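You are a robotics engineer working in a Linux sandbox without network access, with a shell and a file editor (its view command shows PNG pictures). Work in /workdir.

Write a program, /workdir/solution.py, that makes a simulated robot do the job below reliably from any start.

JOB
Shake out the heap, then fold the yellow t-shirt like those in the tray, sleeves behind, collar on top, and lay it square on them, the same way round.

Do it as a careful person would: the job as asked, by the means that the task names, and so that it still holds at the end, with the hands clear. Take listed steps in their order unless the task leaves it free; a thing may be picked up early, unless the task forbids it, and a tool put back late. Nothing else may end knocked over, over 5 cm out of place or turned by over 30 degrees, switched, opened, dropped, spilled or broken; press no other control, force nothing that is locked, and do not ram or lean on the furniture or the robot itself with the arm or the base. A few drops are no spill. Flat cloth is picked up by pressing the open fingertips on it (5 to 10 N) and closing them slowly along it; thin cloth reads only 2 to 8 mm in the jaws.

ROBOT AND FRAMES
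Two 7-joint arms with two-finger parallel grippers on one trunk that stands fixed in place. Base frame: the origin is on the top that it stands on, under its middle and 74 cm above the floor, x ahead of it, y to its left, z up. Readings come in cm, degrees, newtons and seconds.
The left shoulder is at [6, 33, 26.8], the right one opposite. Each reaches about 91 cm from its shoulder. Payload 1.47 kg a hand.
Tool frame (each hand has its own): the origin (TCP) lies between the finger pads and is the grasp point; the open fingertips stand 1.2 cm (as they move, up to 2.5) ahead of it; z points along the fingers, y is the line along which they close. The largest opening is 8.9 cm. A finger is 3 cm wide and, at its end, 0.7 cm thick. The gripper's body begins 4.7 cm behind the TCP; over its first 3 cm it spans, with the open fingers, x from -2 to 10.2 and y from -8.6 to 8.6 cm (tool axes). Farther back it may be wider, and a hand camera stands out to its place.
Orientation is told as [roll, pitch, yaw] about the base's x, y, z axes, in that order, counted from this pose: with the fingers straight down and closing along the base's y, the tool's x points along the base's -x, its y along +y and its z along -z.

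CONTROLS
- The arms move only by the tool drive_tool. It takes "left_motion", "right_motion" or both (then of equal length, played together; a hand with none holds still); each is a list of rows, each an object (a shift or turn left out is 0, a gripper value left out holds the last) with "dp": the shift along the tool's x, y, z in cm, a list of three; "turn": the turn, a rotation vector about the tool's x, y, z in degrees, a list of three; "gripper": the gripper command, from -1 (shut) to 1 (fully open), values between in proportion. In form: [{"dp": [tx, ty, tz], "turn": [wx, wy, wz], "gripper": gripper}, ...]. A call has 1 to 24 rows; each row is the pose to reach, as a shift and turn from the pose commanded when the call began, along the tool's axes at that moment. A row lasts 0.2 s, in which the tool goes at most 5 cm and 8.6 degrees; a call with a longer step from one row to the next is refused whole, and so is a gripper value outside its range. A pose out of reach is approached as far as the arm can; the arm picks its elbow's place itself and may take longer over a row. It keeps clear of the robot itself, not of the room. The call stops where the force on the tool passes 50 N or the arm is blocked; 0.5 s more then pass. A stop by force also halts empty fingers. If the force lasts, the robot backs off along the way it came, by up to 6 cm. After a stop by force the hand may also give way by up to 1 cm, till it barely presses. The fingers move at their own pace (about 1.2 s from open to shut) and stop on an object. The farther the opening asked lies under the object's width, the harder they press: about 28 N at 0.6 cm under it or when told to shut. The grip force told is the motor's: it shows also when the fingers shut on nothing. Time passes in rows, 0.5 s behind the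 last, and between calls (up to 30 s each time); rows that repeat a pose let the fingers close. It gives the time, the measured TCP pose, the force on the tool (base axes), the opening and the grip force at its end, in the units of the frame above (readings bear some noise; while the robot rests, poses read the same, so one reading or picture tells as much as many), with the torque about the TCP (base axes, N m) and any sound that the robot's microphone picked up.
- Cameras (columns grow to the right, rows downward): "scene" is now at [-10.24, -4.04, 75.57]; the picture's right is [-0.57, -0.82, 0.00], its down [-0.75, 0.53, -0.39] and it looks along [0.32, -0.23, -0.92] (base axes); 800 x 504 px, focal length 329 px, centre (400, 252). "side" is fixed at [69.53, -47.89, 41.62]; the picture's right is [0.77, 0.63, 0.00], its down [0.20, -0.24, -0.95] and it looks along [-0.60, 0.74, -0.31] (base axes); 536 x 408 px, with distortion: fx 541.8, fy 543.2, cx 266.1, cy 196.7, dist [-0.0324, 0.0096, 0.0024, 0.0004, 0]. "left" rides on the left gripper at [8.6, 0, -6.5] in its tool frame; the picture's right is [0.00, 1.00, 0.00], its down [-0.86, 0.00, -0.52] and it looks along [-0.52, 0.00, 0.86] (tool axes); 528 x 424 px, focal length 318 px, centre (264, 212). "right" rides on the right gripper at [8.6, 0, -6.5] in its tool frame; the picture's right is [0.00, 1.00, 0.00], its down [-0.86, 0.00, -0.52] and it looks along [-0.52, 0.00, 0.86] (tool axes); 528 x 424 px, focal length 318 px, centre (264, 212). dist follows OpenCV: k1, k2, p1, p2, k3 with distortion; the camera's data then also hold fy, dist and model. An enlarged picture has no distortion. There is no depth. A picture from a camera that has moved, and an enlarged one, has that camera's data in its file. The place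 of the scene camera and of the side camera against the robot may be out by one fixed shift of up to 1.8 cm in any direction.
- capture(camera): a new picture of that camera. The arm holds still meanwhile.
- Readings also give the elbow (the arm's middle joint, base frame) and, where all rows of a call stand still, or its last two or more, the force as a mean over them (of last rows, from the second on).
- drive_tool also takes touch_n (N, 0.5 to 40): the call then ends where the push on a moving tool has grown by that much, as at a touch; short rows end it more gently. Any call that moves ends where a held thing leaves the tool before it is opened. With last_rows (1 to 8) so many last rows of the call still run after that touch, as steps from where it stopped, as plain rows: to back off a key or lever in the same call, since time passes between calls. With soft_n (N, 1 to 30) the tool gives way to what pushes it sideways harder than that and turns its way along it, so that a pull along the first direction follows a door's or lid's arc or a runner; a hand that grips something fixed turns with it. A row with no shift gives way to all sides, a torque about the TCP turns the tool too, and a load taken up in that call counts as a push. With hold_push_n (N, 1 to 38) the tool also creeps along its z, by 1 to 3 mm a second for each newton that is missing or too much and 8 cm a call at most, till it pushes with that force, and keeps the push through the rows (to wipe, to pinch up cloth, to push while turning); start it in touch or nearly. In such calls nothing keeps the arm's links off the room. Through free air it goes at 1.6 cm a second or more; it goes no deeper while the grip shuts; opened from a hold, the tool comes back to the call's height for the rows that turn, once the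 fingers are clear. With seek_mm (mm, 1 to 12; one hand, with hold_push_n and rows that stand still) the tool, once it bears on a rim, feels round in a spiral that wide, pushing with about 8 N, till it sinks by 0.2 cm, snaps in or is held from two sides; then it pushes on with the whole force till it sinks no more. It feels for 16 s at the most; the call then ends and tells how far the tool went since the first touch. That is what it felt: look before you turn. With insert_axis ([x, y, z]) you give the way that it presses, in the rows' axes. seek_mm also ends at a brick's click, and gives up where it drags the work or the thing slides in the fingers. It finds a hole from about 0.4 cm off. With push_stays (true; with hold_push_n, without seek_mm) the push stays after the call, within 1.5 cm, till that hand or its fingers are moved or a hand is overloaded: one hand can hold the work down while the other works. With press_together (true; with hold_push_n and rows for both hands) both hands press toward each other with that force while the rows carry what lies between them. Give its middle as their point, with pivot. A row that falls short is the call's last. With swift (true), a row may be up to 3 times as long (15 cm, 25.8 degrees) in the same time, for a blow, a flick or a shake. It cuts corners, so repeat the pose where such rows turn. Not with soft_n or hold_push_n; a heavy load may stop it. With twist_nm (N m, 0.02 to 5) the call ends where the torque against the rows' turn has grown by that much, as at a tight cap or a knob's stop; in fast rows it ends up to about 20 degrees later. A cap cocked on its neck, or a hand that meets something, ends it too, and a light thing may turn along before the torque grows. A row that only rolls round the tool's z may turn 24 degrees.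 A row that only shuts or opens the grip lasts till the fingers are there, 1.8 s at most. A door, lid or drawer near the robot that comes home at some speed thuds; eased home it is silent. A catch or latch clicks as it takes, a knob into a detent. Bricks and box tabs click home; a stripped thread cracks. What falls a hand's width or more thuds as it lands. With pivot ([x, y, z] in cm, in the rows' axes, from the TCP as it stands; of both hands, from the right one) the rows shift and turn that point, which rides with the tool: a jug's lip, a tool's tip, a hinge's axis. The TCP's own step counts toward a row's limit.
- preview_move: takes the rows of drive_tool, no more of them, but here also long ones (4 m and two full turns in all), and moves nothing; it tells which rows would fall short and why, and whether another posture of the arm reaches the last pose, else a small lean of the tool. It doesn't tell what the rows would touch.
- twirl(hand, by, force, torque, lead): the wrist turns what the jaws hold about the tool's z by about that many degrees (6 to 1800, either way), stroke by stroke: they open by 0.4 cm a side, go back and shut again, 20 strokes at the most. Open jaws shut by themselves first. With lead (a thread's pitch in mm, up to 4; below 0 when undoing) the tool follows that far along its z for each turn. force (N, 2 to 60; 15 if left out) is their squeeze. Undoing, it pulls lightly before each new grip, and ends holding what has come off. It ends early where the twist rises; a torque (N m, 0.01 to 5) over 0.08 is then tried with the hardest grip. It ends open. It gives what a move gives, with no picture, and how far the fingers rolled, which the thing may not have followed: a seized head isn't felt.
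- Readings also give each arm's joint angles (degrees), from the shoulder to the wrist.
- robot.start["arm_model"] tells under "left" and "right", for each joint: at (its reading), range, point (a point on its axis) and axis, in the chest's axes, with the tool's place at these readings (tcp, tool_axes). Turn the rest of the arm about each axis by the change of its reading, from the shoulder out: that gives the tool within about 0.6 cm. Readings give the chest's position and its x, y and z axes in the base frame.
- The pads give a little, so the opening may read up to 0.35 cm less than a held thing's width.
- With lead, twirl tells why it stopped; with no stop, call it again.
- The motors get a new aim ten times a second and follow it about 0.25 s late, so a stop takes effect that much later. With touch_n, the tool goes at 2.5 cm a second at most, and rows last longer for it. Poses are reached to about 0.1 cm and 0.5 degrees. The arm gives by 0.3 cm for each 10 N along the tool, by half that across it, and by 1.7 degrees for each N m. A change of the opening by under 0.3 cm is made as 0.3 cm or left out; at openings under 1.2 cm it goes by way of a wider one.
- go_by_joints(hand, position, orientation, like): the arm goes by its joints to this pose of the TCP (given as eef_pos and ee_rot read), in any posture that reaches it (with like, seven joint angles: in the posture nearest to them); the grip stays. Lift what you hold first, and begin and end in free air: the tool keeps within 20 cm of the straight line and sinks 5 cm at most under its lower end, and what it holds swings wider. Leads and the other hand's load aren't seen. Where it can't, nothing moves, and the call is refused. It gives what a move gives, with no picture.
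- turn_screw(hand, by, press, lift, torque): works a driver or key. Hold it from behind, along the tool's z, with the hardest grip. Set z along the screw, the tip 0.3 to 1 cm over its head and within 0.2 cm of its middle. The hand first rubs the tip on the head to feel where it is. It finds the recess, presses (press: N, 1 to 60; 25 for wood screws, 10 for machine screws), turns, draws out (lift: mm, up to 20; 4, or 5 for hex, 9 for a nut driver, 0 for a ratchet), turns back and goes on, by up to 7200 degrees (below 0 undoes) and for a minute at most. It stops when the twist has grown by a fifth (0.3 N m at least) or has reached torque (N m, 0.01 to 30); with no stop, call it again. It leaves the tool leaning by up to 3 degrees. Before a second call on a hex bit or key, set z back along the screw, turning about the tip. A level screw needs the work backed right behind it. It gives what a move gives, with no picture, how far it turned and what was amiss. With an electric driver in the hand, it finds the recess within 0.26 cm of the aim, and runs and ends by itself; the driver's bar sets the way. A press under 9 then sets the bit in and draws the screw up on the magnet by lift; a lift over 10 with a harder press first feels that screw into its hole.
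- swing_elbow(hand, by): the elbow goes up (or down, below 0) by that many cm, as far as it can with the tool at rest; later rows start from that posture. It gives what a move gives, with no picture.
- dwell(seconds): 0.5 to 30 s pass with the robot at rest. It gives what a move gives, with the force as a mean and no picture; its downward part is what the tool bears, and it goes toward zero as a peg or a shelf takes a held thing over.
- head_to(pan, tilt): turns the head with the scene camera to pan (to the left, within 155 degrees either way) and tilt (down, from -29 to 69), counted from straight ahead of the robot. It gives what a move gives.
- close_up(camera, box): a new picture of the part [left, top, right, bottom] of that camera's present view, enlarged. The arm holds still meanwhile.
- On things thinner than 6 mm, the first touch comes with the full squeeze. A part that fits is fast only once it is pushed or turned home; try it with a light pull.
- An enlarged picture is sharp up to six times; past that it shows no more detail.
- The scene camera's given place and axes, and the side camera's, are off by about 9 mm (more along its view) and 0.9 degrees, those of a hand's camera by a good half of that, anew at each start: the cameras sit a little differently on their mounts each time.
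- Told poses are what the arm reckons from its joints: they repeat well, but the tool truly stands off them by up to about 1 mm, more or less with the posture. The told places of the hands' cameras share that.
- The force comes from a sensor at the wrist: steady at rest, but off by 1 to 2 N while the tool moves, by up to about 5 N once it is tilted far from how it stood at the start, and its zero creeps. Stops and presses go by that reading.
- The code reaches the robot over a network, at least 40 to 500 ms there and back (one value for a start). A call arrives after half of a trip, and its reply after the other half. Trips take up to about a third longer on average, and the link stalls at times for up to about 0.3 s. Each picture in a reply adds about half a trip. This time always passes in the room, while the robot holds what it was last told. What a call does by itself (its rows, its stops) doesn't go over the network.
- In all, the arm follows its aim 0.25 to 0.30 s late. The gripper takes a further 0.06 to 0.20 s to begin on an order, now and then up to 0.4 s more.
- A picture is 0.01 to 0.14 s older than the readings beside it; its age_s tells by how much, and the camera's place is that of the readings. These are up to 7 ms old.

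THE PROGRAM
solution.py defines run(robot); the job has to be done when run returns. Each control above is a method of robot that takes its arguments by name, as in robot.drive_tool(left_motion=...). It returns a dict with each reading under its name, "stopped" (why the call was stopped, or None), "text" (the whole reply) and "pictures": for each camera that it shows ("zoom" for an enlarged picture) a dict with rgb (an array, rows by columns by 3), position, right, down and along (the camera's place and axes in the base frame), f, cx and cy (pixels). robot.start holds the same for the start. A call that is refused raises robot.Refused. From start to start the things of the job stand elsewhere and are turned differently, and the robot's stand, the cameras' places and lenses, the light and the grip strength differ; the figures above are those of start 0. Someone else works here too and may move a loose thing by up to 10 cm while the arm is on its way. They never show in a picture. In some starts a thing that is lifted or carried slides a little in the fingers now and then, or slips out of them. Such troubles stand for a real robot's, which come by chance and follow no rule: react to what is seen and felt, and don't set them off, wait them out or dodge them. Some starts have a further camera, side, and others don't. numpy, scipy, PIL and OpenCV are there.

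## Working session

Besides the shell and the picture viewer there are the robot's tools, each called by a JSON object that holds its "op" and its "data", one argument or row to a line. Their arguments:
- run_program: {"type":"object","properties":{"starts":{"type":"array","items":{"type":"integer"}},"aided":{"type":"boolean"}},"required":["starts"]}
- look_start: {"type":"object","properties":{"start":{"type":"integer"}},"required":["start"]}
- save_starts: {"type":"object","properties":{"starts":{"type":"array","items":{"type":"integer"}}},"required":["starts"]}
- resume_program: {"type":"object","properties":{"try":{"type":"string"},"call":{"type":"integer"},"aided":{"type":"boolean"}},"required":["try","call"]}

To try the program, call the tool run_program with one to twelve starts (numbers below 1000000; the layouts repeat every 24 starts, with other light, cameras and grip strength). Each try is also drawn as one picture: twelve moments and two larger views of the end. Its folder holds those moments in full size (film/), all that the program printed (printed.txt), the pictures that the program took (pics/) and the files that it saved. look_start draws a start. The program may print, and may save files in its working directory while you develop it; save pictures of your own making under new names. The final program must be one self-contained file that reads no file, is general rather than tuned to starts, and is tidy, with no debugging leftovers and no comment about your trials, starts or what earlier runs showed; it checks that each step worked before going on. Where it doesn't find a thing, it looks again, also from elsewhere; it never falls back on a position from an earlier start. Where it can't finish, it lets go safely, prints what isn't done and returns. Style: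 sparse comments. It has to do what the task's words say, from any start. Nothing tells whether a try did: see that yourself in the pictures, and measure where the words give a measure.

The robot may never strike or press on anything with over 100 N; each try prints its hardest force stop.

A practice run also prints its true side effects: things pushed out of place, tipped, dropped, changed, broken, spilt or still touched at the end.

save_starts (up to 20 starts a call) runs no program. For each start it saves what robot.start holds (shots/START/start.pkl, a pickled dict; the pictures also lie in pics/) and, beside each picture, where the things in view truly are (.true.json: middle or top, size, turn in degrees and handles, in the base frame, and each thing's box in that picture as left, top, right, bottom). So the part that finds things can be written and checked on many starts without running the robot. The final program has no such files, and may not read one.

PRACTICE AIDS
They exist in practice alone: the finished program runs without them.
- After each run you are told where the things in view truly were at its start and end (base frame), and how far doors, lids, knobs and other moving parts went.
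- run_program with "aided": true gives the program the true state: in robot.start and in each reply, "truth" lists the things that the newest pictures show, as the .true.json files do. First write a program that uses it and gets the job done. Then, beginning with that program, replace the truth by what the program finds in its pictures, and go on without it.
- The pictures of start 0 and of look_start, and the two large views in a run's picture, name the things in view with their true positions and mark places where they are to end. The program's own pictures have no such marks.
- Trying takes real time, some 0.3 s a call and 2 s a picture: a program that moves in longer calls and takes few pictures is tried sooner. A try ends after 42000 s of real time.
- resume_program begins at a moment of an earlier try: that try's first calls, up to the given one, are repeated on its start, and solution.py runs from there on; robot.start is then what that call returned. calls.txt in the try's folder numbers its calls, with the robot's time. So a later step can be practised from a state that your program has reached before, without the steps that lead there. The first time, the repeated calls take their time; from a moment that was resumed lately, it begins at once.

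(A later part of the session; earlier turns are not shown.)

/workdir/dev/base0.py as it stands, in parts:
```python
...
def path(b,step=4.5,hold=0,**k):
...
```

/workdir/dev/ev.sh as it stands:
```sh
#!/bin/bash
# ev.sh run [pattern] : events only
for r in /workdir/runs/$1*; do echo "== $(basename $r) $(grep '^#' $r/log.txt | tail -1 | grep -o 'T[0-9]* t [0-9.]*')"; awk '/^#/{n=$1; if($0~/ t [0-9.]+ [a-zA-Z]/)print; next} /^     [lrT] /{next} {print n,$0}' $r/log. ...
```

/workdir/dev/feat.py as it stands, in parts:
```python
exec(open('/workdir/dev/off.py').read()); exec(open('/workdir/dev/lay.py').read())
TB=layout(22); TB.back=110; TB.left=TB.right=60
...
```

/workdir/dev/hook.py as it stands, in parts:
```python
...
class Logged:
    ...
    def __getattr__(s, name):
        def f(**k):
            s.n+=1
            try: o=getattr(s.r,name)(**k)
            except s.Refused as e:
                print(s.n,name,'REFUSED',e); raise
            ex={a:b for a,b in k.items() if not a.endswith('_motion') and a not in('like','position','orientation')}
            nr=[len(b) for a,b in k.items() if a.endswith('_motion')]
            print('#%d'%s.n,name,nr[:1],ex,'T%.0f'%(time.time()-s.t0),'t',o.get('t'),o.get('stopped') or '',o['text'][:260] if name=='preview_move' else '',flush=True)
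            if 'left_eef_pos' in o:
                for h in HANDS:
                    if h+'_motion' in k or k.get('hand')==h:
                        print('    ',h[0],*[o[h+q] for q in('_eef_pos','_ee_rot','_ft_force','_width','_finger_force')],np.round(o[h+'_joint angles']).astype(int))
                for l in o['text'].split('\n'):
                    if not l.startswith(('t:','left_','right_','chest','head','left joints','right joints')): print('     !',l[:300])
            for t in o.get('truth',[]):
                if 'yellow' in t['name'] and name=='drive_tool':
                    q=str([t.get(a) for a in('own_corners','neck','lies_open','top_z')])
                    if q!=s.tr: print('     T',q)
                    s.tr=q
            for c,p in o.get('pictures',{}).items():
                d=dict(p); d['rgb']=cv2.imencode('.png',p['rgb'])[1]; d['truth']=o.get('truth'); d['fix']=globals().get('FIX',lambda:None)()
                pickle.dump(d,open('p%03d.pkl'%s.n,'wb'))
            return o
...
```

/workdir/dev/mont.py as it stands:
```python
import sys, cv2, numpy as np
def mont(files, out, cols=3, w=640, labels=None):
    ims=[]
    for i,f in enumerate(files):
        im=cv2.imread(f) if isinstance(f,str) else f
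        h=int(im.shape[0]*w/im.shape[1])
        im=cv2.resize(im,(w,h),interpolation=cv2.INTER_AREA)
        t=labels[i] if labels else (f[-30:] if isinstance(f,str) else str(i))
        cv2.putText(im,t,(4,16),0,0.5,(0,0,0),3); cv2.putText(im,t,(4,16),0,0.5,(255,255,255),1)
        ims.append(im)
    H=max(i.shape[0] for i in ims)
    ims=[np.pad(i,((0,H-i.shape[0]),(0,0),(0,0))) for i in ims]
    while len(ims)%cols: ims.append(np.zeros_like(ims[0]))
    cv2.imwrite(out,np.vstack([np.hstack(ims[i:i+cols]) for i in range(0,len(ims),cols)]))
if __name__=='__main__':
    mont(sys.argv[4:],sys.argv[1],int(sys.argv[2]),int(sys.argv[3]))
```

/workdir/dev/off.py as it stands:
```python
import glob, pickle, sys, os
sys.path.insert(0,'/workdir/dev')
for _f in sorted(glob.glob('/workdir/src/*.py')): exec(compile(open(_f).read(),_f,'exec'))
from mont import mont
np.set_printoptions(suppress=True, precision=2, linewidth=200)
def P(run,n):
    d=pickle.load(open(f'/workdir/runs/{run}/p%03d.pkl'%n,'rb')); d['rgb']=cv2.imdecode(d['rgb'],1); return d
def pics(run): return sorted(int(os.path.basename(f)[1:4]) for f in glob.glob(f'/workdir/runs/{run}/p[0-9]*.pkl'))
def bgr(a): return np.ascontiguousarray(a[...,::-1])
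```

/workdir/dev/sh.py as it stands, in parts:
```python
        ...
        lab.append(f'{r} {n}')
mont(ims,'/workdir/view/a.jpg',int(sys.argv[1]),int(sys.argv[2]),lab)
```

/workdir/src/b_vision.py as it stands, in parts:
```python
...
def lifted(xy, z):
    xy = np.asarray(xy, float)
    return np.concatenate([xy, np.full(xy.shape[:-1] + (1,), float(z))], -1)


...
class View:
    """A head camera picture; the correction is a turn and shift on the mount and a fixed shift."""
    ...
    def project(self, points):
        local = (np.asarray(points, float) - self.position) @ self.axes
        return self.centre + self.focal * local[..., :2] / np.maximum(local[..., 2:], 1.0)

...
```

{"op": "run_program", "data": {
  "starts": [0,1,2,3,4,7,9,12,14,19,20,22],
  "aided": true
}}

```text
start 0: the program ran to its end; ended at 220 s after 138 calls; force stops 0; side effects: none; picture: runs/027_start0/film.png
truly, at the start (base frame, cm): yellow t-shirt middle [9.1, -15.7, 3.2], its own corners (two of the hem, then the upper outer ends) [[9.5, -23.6, 0.1], [8.6, -16.4, 0.1], [18.9, -10.8, 0.1], [1.4, -21.2, 0.1]], the middle of its top edge [11.3, -7.3, 0.5], 20% lying open
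truly, at the end (base frame, cm): yellow t-shirt middle [-46.2, 23.8, 0.6], its own corners (two of the hem, then the upper outer ends) [[-44.9, 18.2, 0.5], [-57.7, -1.5, 0.9], [-25.4, 10.9, 0.4], [-57.2, 46.5, -2.7]], the middle of its top edge [-33.9, 35.8, 0.2], 69% lying open; folded green t-shirt middle [-31.1, -20.8, 3.6], turned -18.0 degrees; folded blue t-shirt middle [-31.6, -21.0, 1.5], turned -21.0 degrees; clothes tray middle [-31.4, -21.0, 1.3], turned -110.0 degrees

start 1: the program ran to its end; ended at 228 s after 136 calls; force stops 0; side effects: none; picture: runs/027_start1/film.png
truly, at the start (base frame, cm): yellow t-shirt middle [14.1, -15.7, 3.2], its own corners (two of the hem, then the upper outer ends) [[14.5, -23.6, 0.1], [13.6, -16.4, 0.1], [23.9, -10.8, 0.1], [6.4, -21.2, 0.1]], the middle of its top edge [16.3, -7.3, 0.5], 20% lying open
truly, at the end (base frame, cm): yellow t-shirt middle [-47.9, 17.5, 0.7], its own corners (two of the hem, then the upper outer ends) [[-44.8, 11.5, 0.2], [-56.0, -6.6, 0.2], [-26.6, 6.7, 0.8], [-61.6, 35.3, 0.1]], the middle of its top edge [-37.5, 30.3, 0.2], 67% lying open; folded green t-shirt middle [-21.3, -22.2, 3.6], turned 9.0 degrees; folded blue t-shirt middle [-22.2, -22.2, 1.5], turned 6.0 degrees; clothes tray middle [-21.5, -22.5, 1.3], turned -82.0 degrees

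start 2: the program ran to its end; ended at 237 s after 173 calls; force stops 0; side effects: none; picture: runs/027_start2/film.png
truly, at the start (base frame, cm): yellow t-shirt middle [14.1, -15.7, 3.2], its own corners (two of the hem, then the upper outer ends) [[14.5, -23.6, 0.1], [13.6, -16.4, 0.1], [23.9, -10.8, 0.1], [6.4, -21.2, 0.1]], the middle of its top edge [16.3, -7.3, 0.5], 20% lying open
truly, at the end (base frame, cm): yellow t-shirt middle [-48.9, 6.0, 0.8], its own corners (two of the hem, then the upper outer ends) [[-29.4, 19.9, 1.6], [-26.7, 8.9, 1.6], [-53.5, -1.8, 4.1], [-59.4, 6.5, 2.1]], the middle of its top edge [-67.6, -0.8, 0.2], 56% lying open; folded green t-shirt middle [-24.1, -21.2, 3.6], turned 25.0 degrees; folded blue t-shirt middle [-24.2, -21.5, 1.5], turned 22.0 degrees; clothes tray middle [-24.3, -21.6, 1.3], turned -66.0 degrees

start 3: the program ran to its end; ended at 203 s after 110 calls; force stops 1, the hardest at 81 N; side effects: none; picture: runs/027_start3/film.png
truly, at the start (base frame, cm): yellow t-shirt middle [40.7, 9.1, 3.2], its own corners (two of the hem, then the upper outer ends) [[48.6, 9.6, 0.1], [41.4, 8.7, 0.1], [35.8, 18.9, 0.1], [46.2, 1.4, 0.1]], the middle of its top edge [32.3, 11.3, 0.5], 20% lying open; folded green t-shirt middle [45.3, -28.7, 3.6], turned 66.0 degrees
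truly, at the end (base frame, cm): yellow t-shirt middle [37.3, 7.4, 0.7], its own corners (two of the hem, then the upper outer ends) [[54.4, -12.4, 1.7], [26.2, -14.4, 0.8], [22.4, 13.7, 0.1], [52.2, 21.3, 1.7]], the middle of its top edge [36.3, 26.4, 0.4], 80% lying open; folded green t-shirt middle [45.3, -28.7, 3.6], turned 66.0 degrees; folded blue t-shirt middle [45.5, -29.6, 1.5], turned 63.0 degrees; clothes tray middle [45.4, -29.1, 1.3], turned -25.0 degrees

start 4: the program ran to its end; ended at 219 s after 144 calls; force stops 0; side effects: none; picture: runs/027_start4/film.png
truly, at the start (base frame, cm): yellow t-shirt middle [14.1, -15.7, 3.2], its own corners (two of the hem, then the upper outer ends) [[14.5, -23.6, 0.1], [13.6, -16.4, 0.1], [23.9, -10.8, 0.1], [6.4, -21.2, 0.1]], the middle of its top edge [16.3, -7.3, 0.5], 20% lying open
truly, at the end (base frame, cm): yellow t-shirt middle [-52.5, 12.4, 0.8], its own corners (two of the hem, then the upper outer ends) [[-65.8, 29.9, 1.9], [-51.4, 34.4, 0.2], [-31.6, 10.0, 0.1], [-45.8, 7.2, 1.7]], the middle of its top edge [-49.7, -6.0, 0.2], 62% lying open; folded green t-shirt middle [-23.9, -16.8, 3.6], turned 24.0 degrees; folded blue t-shirt middle [-24.1, -17.1, 1.5], turned 22.0 degrees; clothes tray middle [-24.1, -17.2, 1.3], turned -67.0 degrees

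start 7: the program ran to its end; ended at 219 s after 148 calls; force stops 0; side effects: none; picture: runs/027_start7/film.png
truly, at the start (base frame, cm): yellow t-shirt middle [14.1, -15.7, 3.2], its own corners (two of the hem, then the upper outer ends) [[14.5, -23.6, 0.1], [13.6, -16.4, 0.1], [23.9, -10.8, 0.1], [6.4, -21.2, 0.1]], the middle of its top edge [16.3, -7.3, 0.5], 20% lying open
truly, at the end (base frame, cm): yellow t-shirt middle [-41.9, 12.8, 0.5], its own corners (two of the hem, then the upper outer ends) [[-17.5, 24.2, 1.1], [-21.3, 2.7, 1.7], [-53.8, 1.4, 2.1], [-48.2, 34.8, 0.1]], the middle of its top edge [-61.7, 13.3, 0.2], 80% lying open; folded green t-shirt middle [-28.1, -21.4, 3.6], turned -5.0 degrees; folded blue t-shirt middle [-28.0, -21.5, 1.5], turned -8.0 degrees; clothes tray middle [-28.5, -21.6, 1.3], turned -97.0 degrees

start 9: the program ran to its end; ended at 189 s after 123 calls; force stops 0; side effects: none; picture: runs/027_start9/film.png
truly, at the start (base frame, cm): yellow t-shirt middle [50.7, 9.1, 3.2], its own corners (two of the hem, then the upper outer ends) [[58.6, 9.5, 0.1], [51.4, 8.6, 0.1], [45.8, 18.9, 0.1], [56.2, 1.4, 0.1]], the middle of its top edge [42.3, 11.3, 0.5], 20% lying open; folded green t-shirt middle [54.1, -27.3, 3.6], turned 65.0 degrees
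truly, at the end (base frame, cm): yellow t-shirt middle [35.1, -0.9, 1.3], its own corners (two of the hem, then the upper outer ends) [[36.3, 7.7, 0.2], [44.6, 22.4, 1.4], [37.1, -5.1, 0.1], [33.5, -16.8, 0.7]], the middle of its top edge [24.6, -14.2, 3.5], 43% lying open; folded green t-shirt middle [54.1, -27.3, 3.6], turned 65.0 degrees; folded blue t-shirt middle [54.3, -28.2, 1.5], turned 63.0 degrees; clothes tray middle [54.2, -27.7, 1.3], turned -26.0 degrees

start 12: the program ran to its end; ended at 261 s after 143 calls; force stops 0; side effects: none; picture: runs/027_start12/film.png
truly, at the start (base frame, cm): yellow t-shirt middle [14.1, -15.7, 3.2], its own corners (two of the hem, then the upper outer ends) [[14.5, -23.6, 0.1], [13.6, -16.4, 0.1], [23.9, -10.8, 0.1], [6.4, -21.2, 0.1]], the middle of its top edge [16.3, -7.3, 0.5], 20% lying open
truly, at the end (base frame, cm): yellow t-shirt middle [-45.2, 9.0, 1.0], its own corners (two of the hem, then the upper outer ends) [[-38.6, 31.6, 1.9], [-59.5, 22.9, 1.4], [-59.8, -5.1, 0.8], [-43.8, 12.2, 0.1]], the middle of its top edge [-37.3, 3.9, 1.2], 59% lying open; folded green t-shirt middle [-16.1, -24.0, 3.6], turned 5.0 degrees; folded blue t-shirt middle [-16.7, -24.0, 1.5], turned 2.0 degrees; clothes tray middle [-16.4, -24.3, 1.3], turned -86.0 degrees

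start 14: the program ran to its end; ended at 309 s after 173 calls; force stops 0; side effects: none; picture: runs/027_start14/film.png
truly, at the start (base frame, cm): yellow t-shirt middle [14.1, -15.7, 3.2], its own corners (two of the hem, then the upper outer ends) [[14.5, -23.6, 0.1], [13.6, -16.4, 0.1], [23.9, -10.8, 0.1], [6.4, -21.2, 0.1]], the middle of its top edge [16.3, -7.3, 0.5], 20% lying open
truly, at the end (base frame, cm): yellow t-shirt middle [-42.3, 8.2, 0.5], its own corners (two of the hem, then the upper outer ends) [[-19.7, 21.5, 0.9], [-21.7, -1.0, 1.8], [-50.1, 2.5, 1.0], [-53.5, 22.1, 0.1]], the middle of its top edge [-62.3, 6.6, 0.2], 79% lying open; folded green t-shirt middle [-17.8, -24.9, 3.6], turned 0.0 degrees; folded blue t-shirt middle [-18.1, -25.0, 1.5], turned -2.0 degrees; clothes tray middle [-18.1, -25.1, 1.3], turned -91.0 degrees

start 19: the program ran to its end; ended at 243 s after 183 calls; force stops 0; side effects: none; picture: runs/027_start19/film.png
truly, at the start (base frame, cm): yellow t-shirt middle [19.1, -15.7, 3.2], its own corners (two of the hem, then the upper outer ends) [[19.5, -23.6, 0.1], [18.6, -16.4, 0.1], [28.9, -10.8, 0.1], [11.4, -21.2, 0.1]], the middle of its top edge [21.3, -7.3, 0.5], 20% lying open
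truly, at the end (base frame, cm): yellow t-shirt middle [-48.1, 8.6, 0.7], its own corners (two of the hem, then the upper outer ends) [[-28.7, 23.1, 0.7], [-25.4, 10.8, 1.7], [-57.0, -3.0, 2.3], [-56.5, 4.4, 3.1]], the middle of its top edge [-66.7, 2.2, 0.2], 58% lying open; folded green t-shirt middle [-22.9, -16.7, 3.6], turned 19.0 degrees; folded blue t-shirt middle [-23.4, -16.9, 1.5], turned 17.0 degrees; clothes tray middle [-23.1, -17.1, 1.3], turned -72.0 degrees

start 20: the program ran to its end; ended at 231 s after 147 calls; force stops 0; side effects: none; picture: runs/027_start20/film.png
truly, at the start (base frame, cm): yellow t-shirt middle [41.3, 10.9, 3.2], its own corners (two of the hem, then the upper outer ends) [[33.4, 10.5, 0.1], [40.6, 11.4, 0.1], [46.2, 1.1, 0.1], [35.8, 18.6, 0.1]], the middle of its top edge [49.7, 8.7, 0.5], 21% lying open; folded green t-shirt middle [40.1, -29.8, 3.6], turned 111.0 degrees
truly, at the end (base frame, cm): yellow t-shirt middle [38.3, 13.0, 1.4], its own corners (two of the hem, then the upper outer ends) [[33.6, 13.8, 1.2], [26.3, -5.9, 0.5], [22.6, 2.3, 0.9], [49.7, 34.7, 1.8]], the middle of its top edge [33.0, 15.4, 2.1], 43% lying open; folded green t-shirt middle [40.1, -29.8, 3.6], turned 111.0 degrees; folded blue t-shirt middle [40.3, -30.2, 1.5], turned 109.0 degrees; clothes tray middle [40.4, -30.0, 1.3], turned 20.0 degrees

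start 22: the program ran to its end; ended at 210 s after 122 calls; force stops 0; side effects: none; picture: runs/027_start22/film.png
truly, at the start (base frame, cm): yellow t-shirt middle [59.1, -20.7, 3.2], its own corners (two of the hem, then the upper outer ends) [[59.5, -28.6, 0.1], [58.6, -21.4, 0.1], [68.9, -15.8, 0.1], [51.4, -26.2, 0.1]], the middle of its top edge [61.3, -12.3, 0.5], 20% lying open; folded green t-shirt middle [31.4, -22.1, 3.6], turned 14.0 degrees; folded blue t-shirt middle [30.5, -22.2, 1.5], turned 11.0 degrees; clothes tray middle [31.2, -22.4, 1.3], turned -78.0 degrees
truly, at the end (base frame, cm): yellow t-shirt middle [51.0, 11.9, 0.6], its own corners (two of the hem, then the upper outer ends) [[28.2, 10.0, 1.2], [31.9, 29.8, 1.1], [62.8, 27.7, 0.1], [55.7, 0.7, 2.3]], the middle of its top edge [69.9, 5.4, 0.2], 78% lying open; folded green t-shirt middle [31.4, -22.1, 3.6], turned 14.0 degrees; folded blue t-shirt middle [30.5, -22.2, 1.5], turned 11.0 degrees; clothes tray middle [31.2, -22.4, 1.3], turned -78.0 degrees
```

```bash
cd /workdir; dev/ev.sh 027 "span|Trying|Starting|flat |fit |Error|REFUSED|hem |packet" 150 | cut -c1-170 | sed 's/hem \[\[.*\]\]/hem OK/' | head -130
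```

```text
== 027_start0 T4476 t 220.2
#32 hem None False
#70 span 48.84
#88 span 49.58
#97 hem None False
#118 span 49.07
#132 Trying again: stopped in row 4 (right hand): the arm was blocked (arm near the robot's body); the commanded pose is now the measured one.
== 027_start1 T4432 t 228.0
#30 hem None False
#68 span 50.53
#86 span 51.41
#95 hem None False
#115 span 49.54
#129 Trying again: stopped in row 7 (right hand): the arm was blocked (arm near the robot's body); the commanded pose is now the measured one.
== 027_start12 T4657 t 261.0
#33 hem None False
#71 span 50.85
#89 span 33.68
#98 hem OK True
#118 span 50.17
#136 span 34.77
== 027_start14 T4425 t 309.2
#35 hem None False
#73 span 47.38
#83 hem OK False
#100 flat [-22.1 13.8] 180.81 0.27 1.18 [20.59, 18.11] False
#102 fit [-22. 13.8] 181.13 0.25 0.98 [[16.4, 15.9, 20.5, 20.3], [16.1, 16.1, 18.2, 18.1]]
#114 fit [-20. 6.7] 179.02 0.16 0.61 [[11.8, 12.2, 12.4, 12.5], [15.8, 16.1, 19.4, 19.5]]
#126 fit [-19.9 6.5] 178.87 0.17 0.66 [[11.6, 12.4, 12.1, 11.4], [15.9, 16.0, 19.4, 19.6]]
#138 fit [-19.8 6.1] 178.44 0.20 0.64 [[11.7, 11.8, 11.5, 11.5], [15.8, 16.0, 19.4, 19.6]]
#150 fit [-19.7 6.2] 178.67 0.17 0.62 [[11.7, 12.0, 11.6, 11.5], [15.8, 16.0, 19.4, 19.6]]
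#162 fit [-19.6 6.2] 178.73 0.19 0.66 [[11.7, 11.9, 11.6, 11.6], [15.8, 16.0, 19.4, 19.6]]
== 027_start19 T4310 t 242.5
#31 hem None False
#70 span 51.36
#88 span 46.46
#98 hem OK False
#112 flat [-29.7 23.2] 198.58 0.23 1.11 [19.38, 19.46] False
#114 fit [-29.7 23.3] 198.90 0.31 1.05 [[16.1, 16.0, 18.8, 19.3], [16.2, 16.0, 19.6, 19.6]]
#126 fit [-26.8 16.6] 198.97 0.23 0.84 [[10.8, 10.7, 10.1, 10.3], [15.9, 16.1, 22.6, 22.6]]
#147 fit [-26.5 15.8] 198.81 0.20 0.65 [[9.9, 9.9, 9.3, 9.5], [12.2, 11.3, 10.7, 10.6]]
#160 fit [-26.3 15.5] 198.19 0.16 0.55 [[9.4, 9.5, 9.2, 9.6], [12.0, 11.4, 10.8, 10.4]]
#172 fit [-26.2 15.5] 198.17 0.15 0.52 [[9.4, 9.5, 9.2, 9.6], [12.0, 11.4, 10.8, 10.5]]
== 027_start2 T4271 t 237.4
#31 hem None False
#69 span 52.25
#87 span 48.03
#96 hem OK False
#111 flat [-30.9 19.2] 197.85 0.22 0.99 [24.31, 19.19] False
#113 fit [-30.9 19.2] 198.31 0.16 0.52 [[16.1, 16.2, 24.1, 24.1], [16.3, 16.3, 19.4, 19.1]]
#125 fit [-27.8 11.8] 196.22 0.27 1.06 [[10.7, 10.5, 9.9, 10.5], [16.1, 16.0, 20.5, 20.1]]
#138 fit [-27.5 10.8] 195.11 0.25 1.11 [[9.4, 9.5, 9.4, 10.2], [11.2, 10.5, 9.7, 9.4]]
#150 fit [-27.5 11.9] 196.90 0.18 0.76 [[9.3, 9.4, 9.5, 10.0], [11.5, 10.7, 9.8, 9.5]]
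#162 fit [-27.4 12.6] 197.79 0.17 0.77 [[9.2, 9.3, 9.4, 10.0], [11.6, 10.8, 9.8, 9.5]]
== 027_start20 T4873 t 230.6
#19 hem None False
#39 span 49.97
#57 span 50.89
#65 hem None False
#85 span 48.58
#93 hem None False
#113 span 48.55
#121 hem None True
#139 Trying again: stopped in row 11 (right hand): the held thing left the tool; the commanded pose is now the measured one.
== 027_start22 T4294 t 210.2
#20 hem None False
#40 span 48.99
#58 span 36.17
#67 hem None False
#87 span 47.12
#95 hem OK False
#109 flat [31.5 23.6] -14.19 0.34 1.00 [20.88, 20.79] False
#111 fit [31.4 22.9] -13.65 0.16 0.53 [[16.9, 16.9, 21.3, 20.8], [16.2, 16.2, 20.4, 18.7]]
== 027_start3 T4272 t 202.6
#20 hem None False
#40 span 48.52
#48 hem None True
#62 Trying again: stopped in row 4 (right hand): the force on the tool passed its limit at 81 N (the readings are from after the stop); the commanded 
#69 hem None False
#89 span 47.79
#97 hem OK True
== 027_start4 T4491 t 219.2
#31 hem None False
#69 span 49.49
#87 span 34.18
#96 hem OK False
#116 span 51.35
#136 span 41.80
== 027_start7 T4219 t 218.8
#30 hem None False
#68 span 51.23
#87 span 47.18
#96 hem OK False
#111 flat [-19.7 16.3] 174.85 0.19 0.94 [18.53, 21.92] False
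#113 fit [-19.7 16.4] 175.24 0.16 0.43 [[15.9, 16.0, 17.7, 18.4], [16.0, 16.1, 22.0, 20.8]]
#125 fit [-19.6 8.4] 172.63 0.23 0.68 [[10.7, 11.0, 11.8, 11.9], [16.0, 16.0, 23.8, 23.5]]
#137 fit [-19.6 8.4] 172.57 0.25 0.75 [[10.7, 11.0, 11.3, 11.6], [16.0, 16.0, 23.7, 23.5]]
== 027_start9 T4346 t 188.8
#22 hem None False
#45 span 44.25
#54 Trying again: stopped in row 2 (right hand): the held thing left the tool; the commanded pose is now the measured one.
#61 62 go_by_joints REFUSED it found no way there; nothing moved
#74 hem None False
#112 Trying again: the way is out of reach.
```

```bash
cd /workdir && cat > dev/se.py <<'E'
# se.py cols width run:idx,idx ... : the SEE pictures (by order) with chosen grips and true corners
exec(open('/workdir/dev/off.py').read())
import re
def sees(r):
    L=[]
    for l in open(f'/workdir/runs/{r}/log.txt'):
        if l[0]=='#': n=int(l.split()[0][1:])
        if l.startswith('SEE'): L.append([n,None])
        if l.startswith('cuff '): L[-1][1]=[float(x) for x in re.findall(r'-?\d+\.?\d*',l.split('array')[1])]
    return L
if __name__=='__main__':
  ims=[];lab=[]
  for a in sys.argv[3:]:
    rr,ix=a.split(':',1)
    for r in ([rr] if '_' in rr else sorted((os.path.basename(x) for x in glob.glob(f'/workdir/runs/{rr}_*')),key=lambda x:int(x[9:]))):
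        L=sees(r)
        for n,g in (eval(f'L[{ix}]') if ':' in ix else [L[int(i)] for i in ix.split(',') if int(i)<len(L)]):
            p=P(r,n); v=View(p,*p['fix']); im=bgr(p['rgb']); px=lambda q:tuple(int(x) for x in v.project(q))
            if g: cv2.circle(im,px(lifted(g,.6)),9,(0,0,255),3)
            for t in p['truth'] or []:
                if 'yellow' in t['name'] and os.environ.get('T'):
                    for q,c in zip(t['own_corners'],('h1','h2','c1','c2')): cv2.circle(im,px(q),4,(255,0,0),-1); cv2.putText(im,c,px(q),0,.9,(255,0,0),2)
            ims.append(im); lab.append(f'{r[9:]} #{n}')
  mont(ims,'/workdir/view/a.jpg',int(sys.argv[1]),int(sys.argv[2]),lab); print(len(ims))
E
T=1 python3 dev/se.py 4 480 027_start{0,1,2,4,7,12,14,19}:2 027_start{3,9,20,22}:1
```

```text
12
```

View /workdir/view/a.jpg

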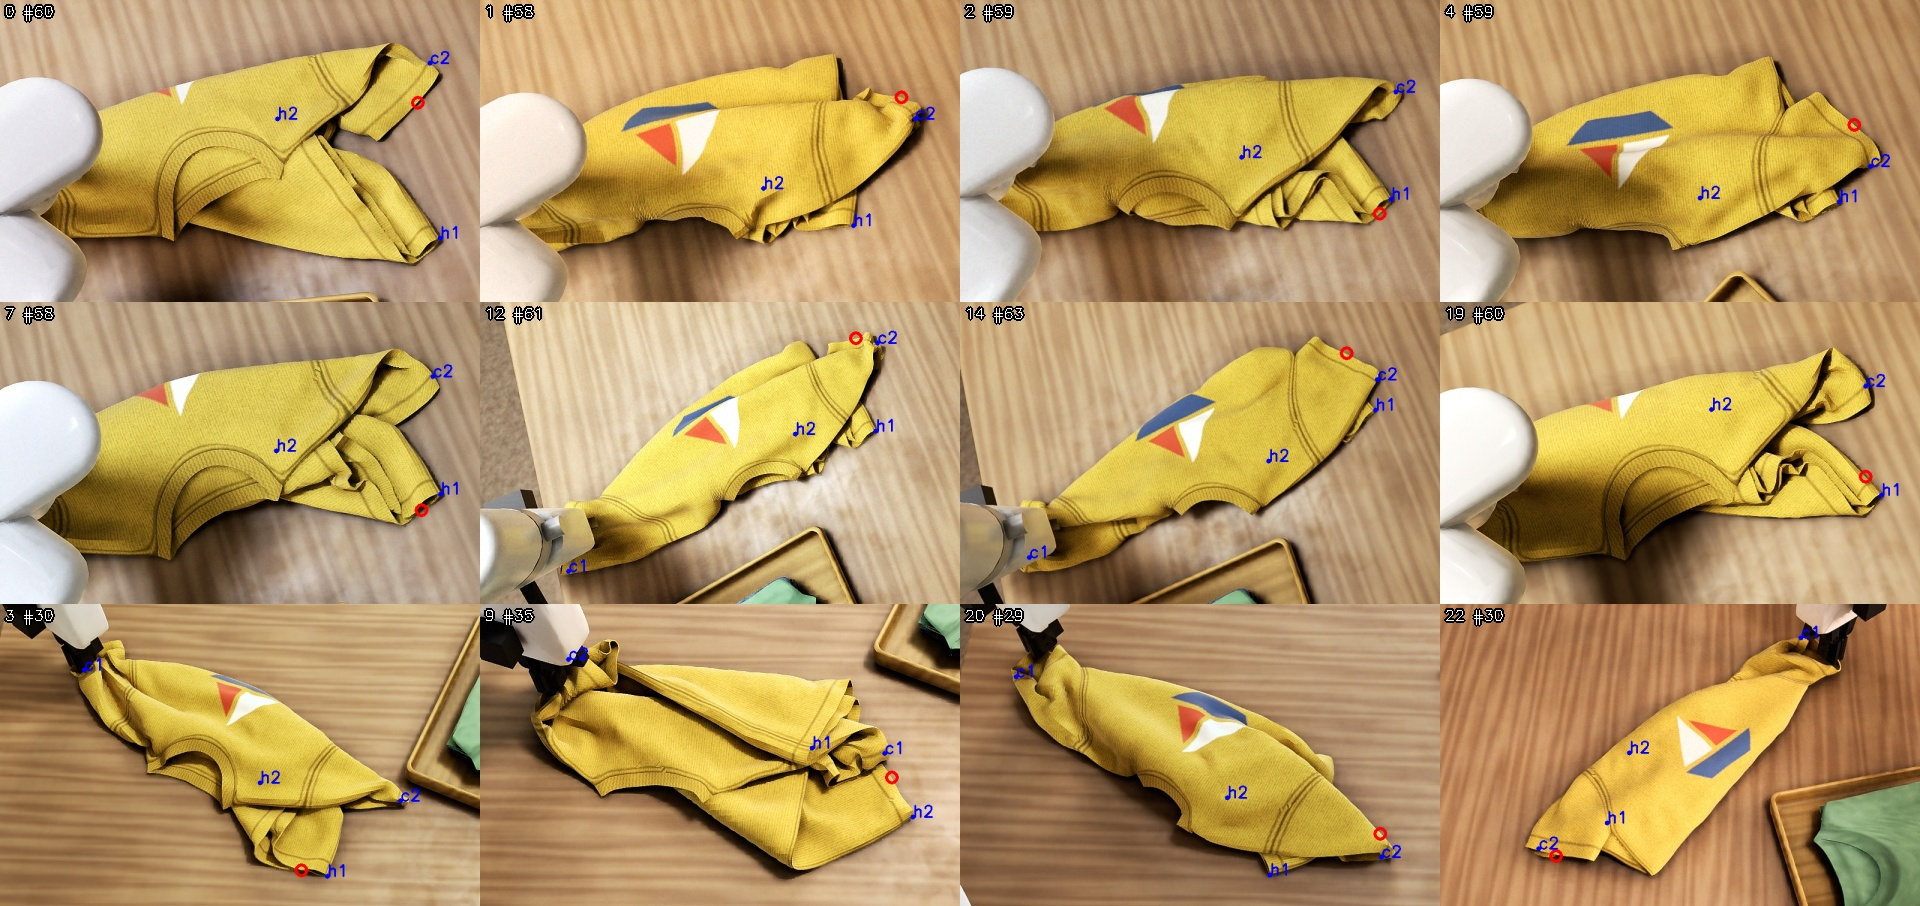

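```bash
cd /workdir && T=1 python3 dev/se.py 4 480 027_start{0,1,2,4,7,12,14,19}:3 027_start{3,9,20,22}:2 027_start{2,7,19}:4 027_start22:5
```

```text
16
```

View /workdir/view/a.jpg

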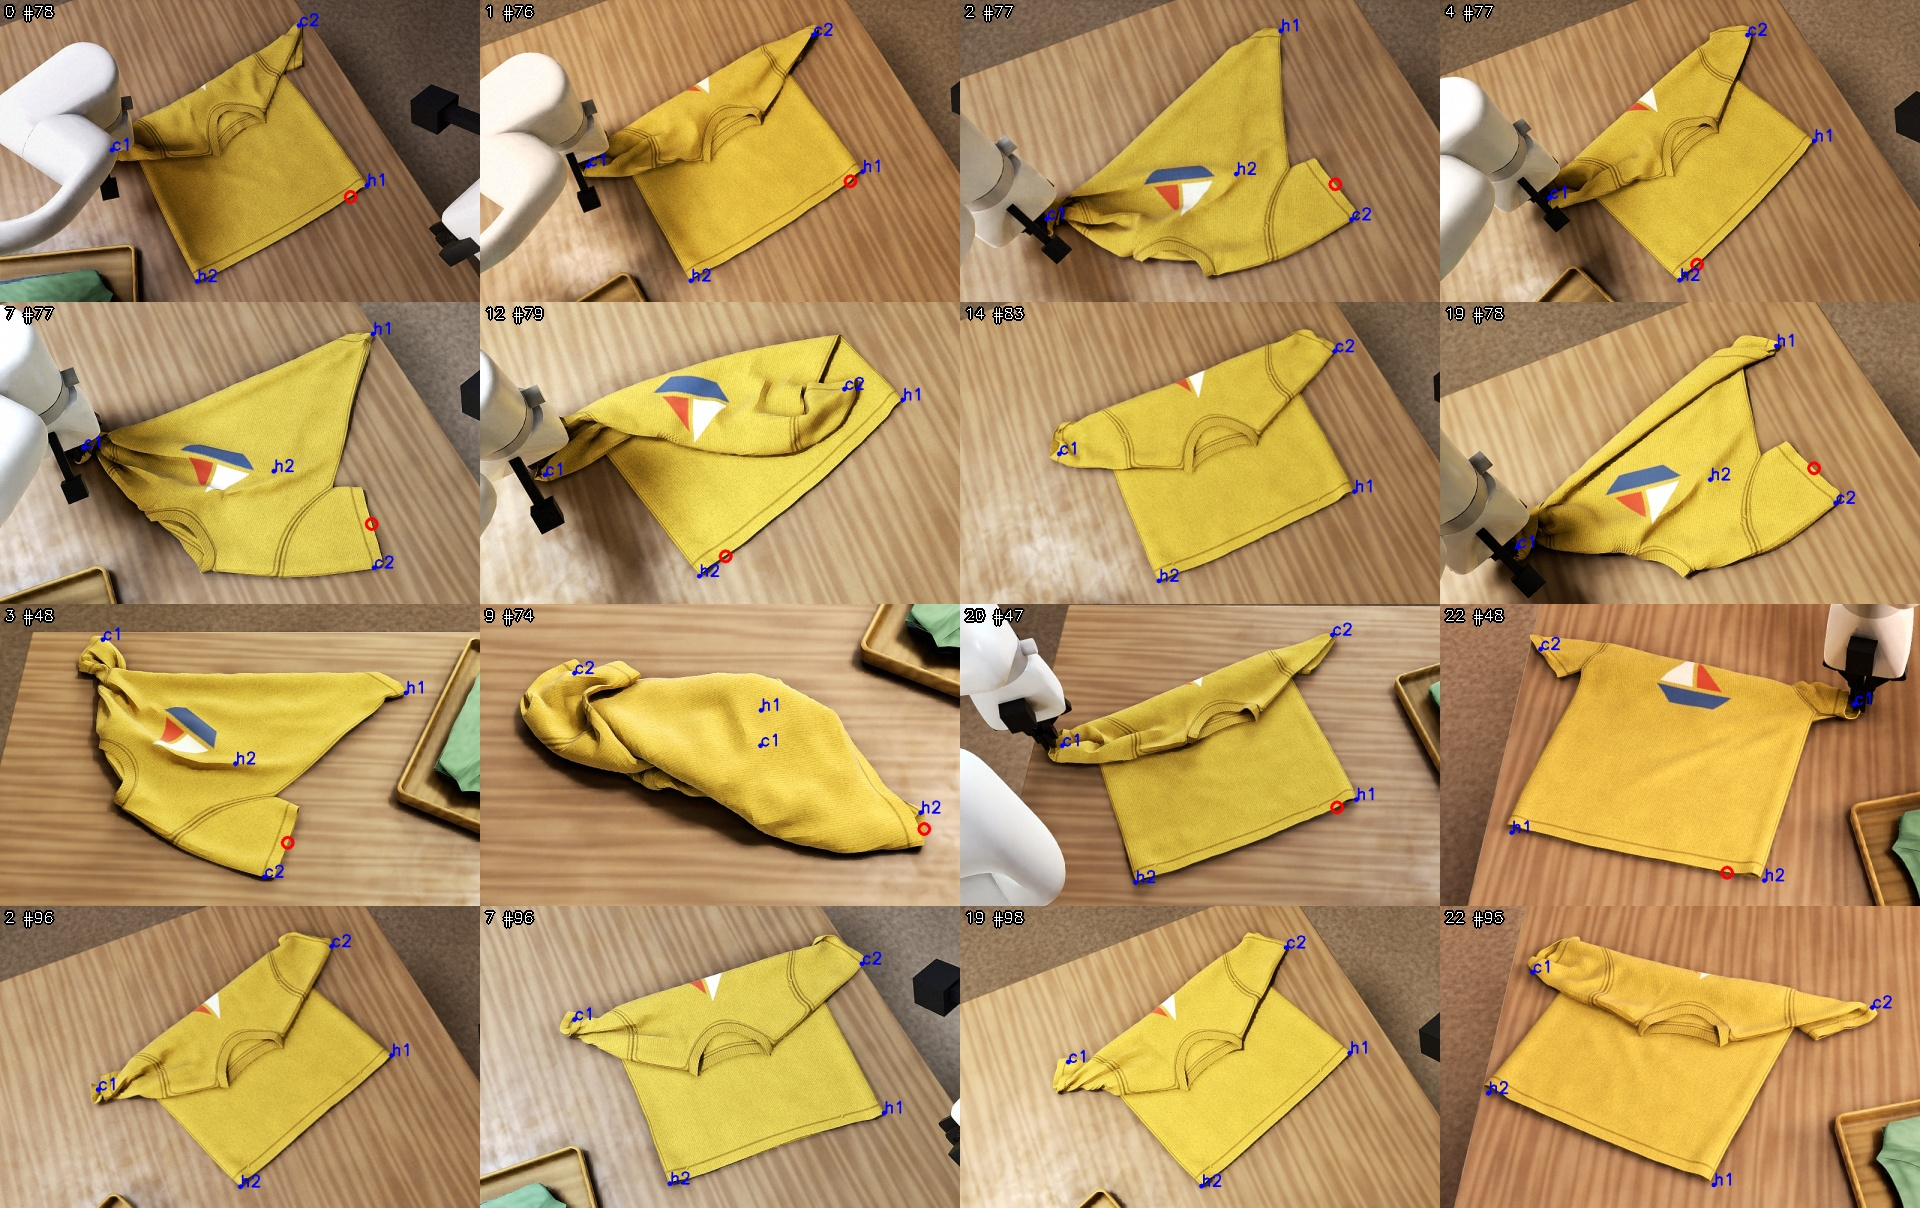

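```bash
cd /workdir && python3 dev/se.py 4 480 027_start2:6:10 027_start19:6:10 027_start14:5:9 027_start7:6:9 027_start22:7:8; dev/ev.sh 027 "side " 150 | grep -v "^==" | head -20
```

```text
16
#108 side -1 [([-18.9, 29.1]), ([-14.5, 3.5])] [-21.9 4.5]
#120 side -1 [([-11.1, 32.8]), ([-9.9, 3.5])] [-20. 6.7]
#132 side -1 [([-10.7, 24.1]), ([-9.6, 3.5])] [-19.9 6.5]
#144 side -1 [([-10.1, 27.5]), ([-9.7, 3.5])] [-19.8 6.1]
#156 side -1 [([-10.2, 24.1]), ([-9.8, 3.5])] [-19.7 6.2]
#168 side -1 [([-10.2, 32.6]), ([-9.8, 3.5])] [-19.6 6.2]
#120 side -1 [([-16.2, 30.6]), ([-14. , 3.5])] [-26.9 15. ]
#141 side 1 [([19.2, 29. ]), ([14. , 3.5])] [-26.8 16.6]
#153 side 1 [([10.1, 3.5])] [-26.5 15.8]
#166 side 1 [([9.8, 3.5])] [-26.3 15.5]
#178 side 1 [([9.7, 3.5])] [-26.2 15.5]
#119 side -1 [([-20.1, 29.5]), ([-14.2, 3.5])] [-28.1 10.6]
#132 side 1 [([19., 29.]), ([14. , 3.5])] [-27.8 11.8]
#144 side 1 [([9.1, 3.5])] [-27.5 10.8]
#156 side 1 [([9.5, 3.5])] [-27.5 11.9]
#168 side 1 [([9.5, 3.5])] [-27.4 12.6]
#117 side 1 [([18.3, 28.3]), ([14.3, 3.5])] [29.2 13.9]
#119 side -1 [([-16.3, 29. ]), ([-14. , 3.5])] [-20.4 7.5]
#131 side -1 [([-10.5, 32.4])] [-19.6 8.4]
#143 side -1 [([-10.2, 39.1])] [-19.6 8.4]
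```

View /workdir/view/a.jpg

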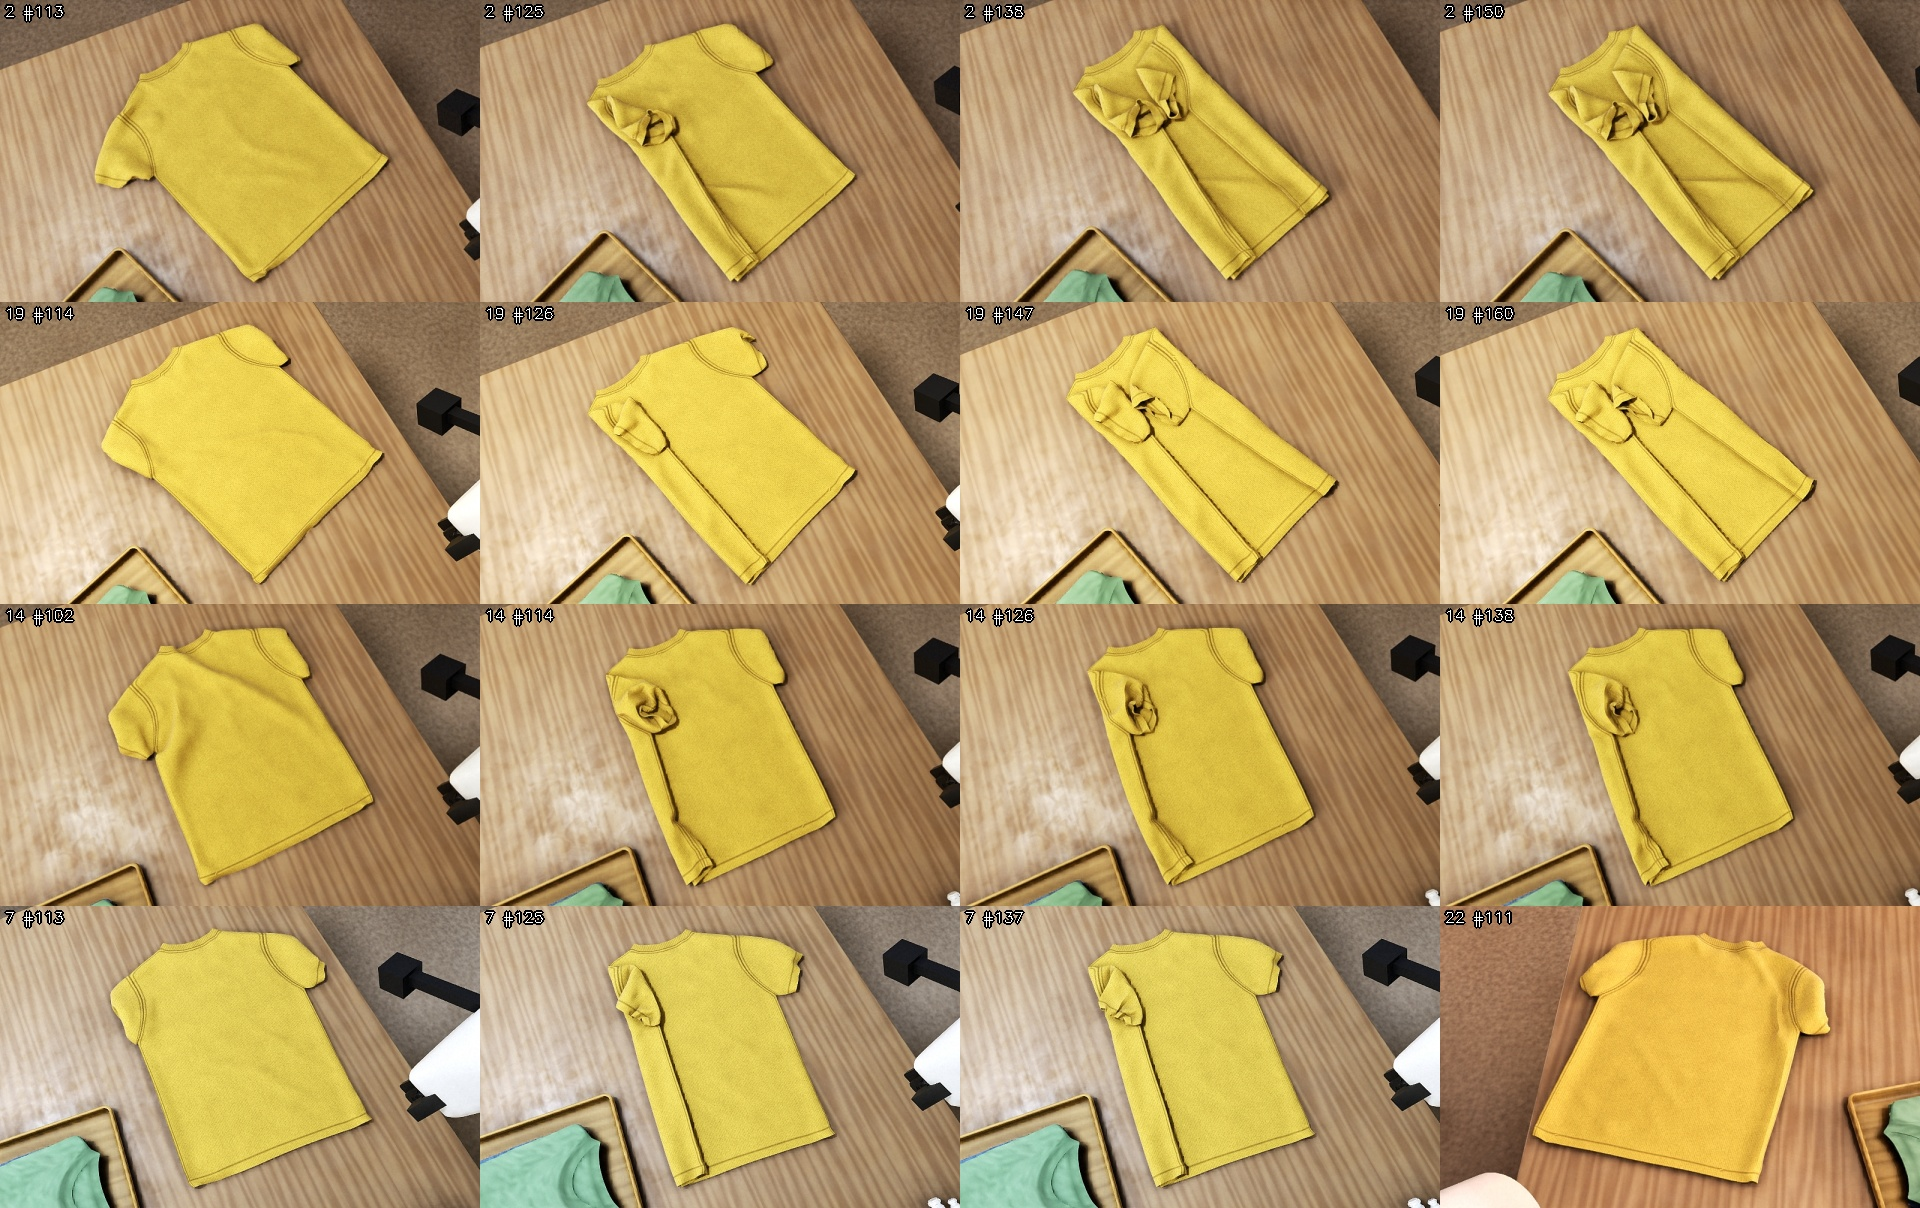

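```bash
cd /workdir && f(){ awk -v a="#$2" -v b="#$3" '$1==a{p=1} $1==b{p=0} p' runs/$1/log.txt | grep -vE "^     T|capture|close_up|SEE|head_to|STAGE" | sed 's/array//g; s/  */ /g; s/\([0-9]\.[0-9]\)[0-9]*/\1/g' | cut -c1-165; }; f 027_start3 47 63; echo; f 027_start1 123 130; echo; dev/ev.sh 027_start9 "cuff|widths|take" 150 | head -8;  dev/ev.sh 027_start2_ "take|short"; for s in 2 19; do dev/ev.sh 027_start$s/ "take|short|widths" 150 2>/dev/null| sed -n 10,20p; done
```

```text
hem None True
cuff right 1.1 (([31.2, 1.8]), ([-0.3, -1. ]))
cuff left 1.1 (([31.2, 1.8]), ([-0.3, -1. ]))
cuff left 1.1 (([31.2, 1.8]), ([-0.3, -1. ]))
#49 preview_move [24] {} T1783 t None every row is in reach
take margin 2.9 {'l': ([ 31.2, 1.6, 3.1, -18.2, -1.2, -3.8, 4.3])}
#50 drive_tool [11] {'swift': True} T1794 t 85.4 
 l [31.3, 1.6, 14.1] [-4.0, 0.1, 162.0] [0.0, 0.0, 0.1] 4.2 0.0 [ 27 -5 26 137 -2 50 35]
#52 drive_tool [4] {'swift': True} T1810 t 87.6 
 l [31.1, 1.5, 3.0] [-4.0, 0.0, 162.0] [-0.1, 0.0, 0.4] 4.2 0.1 [ 28 12 24 141 -16 31 47]
#54 drive_tool [8] {'hold_push_n': 6} T1877 t 91.0 
 l [31.9, 3.5, 2.6] [-3.7, -0.1, 161.9] [-1.2, -0.7, 5.9] 0.3 15.9 [ 25 11 23 143 -15 30 44]
widths [0.3]
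#55 drive_tool [16] {'swift': True} T2011 t 95.0 
 l [15.8, -16.7, 57.9] [10.4, 25.7, 143.3] [-0.2, -0.8, -0.5] 0.3 27.7 [37 -2 46 69 -9 87 42]
#56 drive_tool [20] {'swift': True} T2192 t 100.7 
 l [54.1, 28.0, 3.7] [0.0, 0.3, 140.9] [0.1, -0.1, 0.1] 0.3 28.1 [ 1 20 4 126 -2 34 -32]
cuff right 0.5 (([37.7, -9.5]), ([ 0.4, -0.9]))
#59 preview_move [9] {} T2238 t None every row is in reach
take margin 4.9 {'r': ([37.7, -9.7, 3.1, 20.9, 1.4, -3.7, 4.3])}
#60 drive_tool [8] {'swift': True} T2326 t 105.3 
 r [37.7, -9.7, 14.1] [-4.1, -0.1, -159.2] [0.3, 0.1, -1.0] 4.3 0.1 [ 7 -9 27 141 11 46 6]
#62 drive_tool [4] {'swift': True} T2389 t 107.5 stopped in row 4 (right hand): the force on the tool passed its limit at 81 N (the readings are from after the stop)
 r [37.7, -9.8, 5.0] [-3.9, -0.8, -159.4] [-1.3, -0.7, 3.5] 4.3 0.4 [ 7 6 27 145 3 30 11]
 ! stops so far: 1, the hardest at 81 N
 ! stopped in row 4 (right hand): the force on the tool passed its limit at 81 N (the readings are from after the stop); the commanded pose is now the measured one
Trying again: stopped in row 4 (right hand): the force on the tool passed its limit at 81 N (the readings are from after the stop); the commanded pose is now the mea

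cuff right 1.0 (([-30.7, 4.4]), ([ 0.2, -1. ]))
#124 preview_move [9] {} T4064 t None every row is in reach
take margin 4.6 {'r': ([-30.7, 4.2, 3.1, 14.1, 1. , -3.9, 4.3])}
#125 drive_tool [12] {'swift': True} T4172 t 208.7 
 r [-30.7, 4.2, 14.1] [-4.1, 0.2, -165.8] [-0.4, 0.0, -0.4] 4.2 0.1 [105 16 32 116 -14 48 131]
#127 drive_tool [4] {'swift': True} T4235 t 211.1 
 r [-30.6, 4.1, 3.0] [-4.0, 0.0, -165.8] [-0.3, 0.0, -0.4] 4.2 0.0 [127 26 8 120 -11 32 129]
#129 drive_tool [8] {'hold_push_n': 6} T4305 t 213.5 stopped in row 7 (right hand): the arm was blocked (arm near the robot's body); the commanded pose is now the me
 r [-31.0, 5.3, 2.7] [-4.1, -0.3, -165.9] [-0.4, 0.4, 0.8] 0.4 2.0 [131 27 4 118 -7 32 126]
 ! stops so far: 1
 ! stopped in row 7 (right hand): the arm was blocked (arm near the robot's body); the commanded pose is now the measured one
Trying again: stopped in row 7 (right hand): the arm was blocked (arm near the robot's body); the commanded pose is now the measured one.

== 027_start9 T4346 t 188.8
#22 cuff right 0.63 (([52.4, 0.1]), ([-0.2, -1. ]))
#22 cuff left 0.63 (([52.4, 0.1]), ([-0.2, -1. ]))
#22 cuff left 0.63 (([52.4, 0.1]), ([-0.2, -1. ]))
#23 take margin 1.62 {'l': ([ 52.4, -0.1, 3.1, -10.7, -0.7, -3.9, 4.3])}
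#28 widths [0.36]
#35 cuff right 0.47 (([ 32.4, -11.6]), ([ 0.4, -0.9]))
#36 take margin 4.07 {'r': ([ 32.5, -11.8, 3.1, 24.1, 1.6, -3.7, 4.3])}
== 027_start2_* 
== p014.pkl 
== p015.pkl 
== p017.pkl 
== p018.pkl 
== p019.pkl 
== p021.pkl 
== p023.pkl 
== p024.pkl 
== p026.pkl 
== p028.pkl 
== p030.pkl 
== p014.pkl 
== p015.pkl 
== p017.pkl 
== p018.pkl 
== p019.pkl 
== p021.pkl 
== p023.pkl 
== p024.pkl 
== p026.pkl 
== p028.pkl 
== p030.pkl grep: /workdir/runs/027_start2_*/log.txt: No such file or directory
awk: fatal: cannot open file `/workdir/runs/027_start2_*/log.txt' for reading: No such file or directory
```

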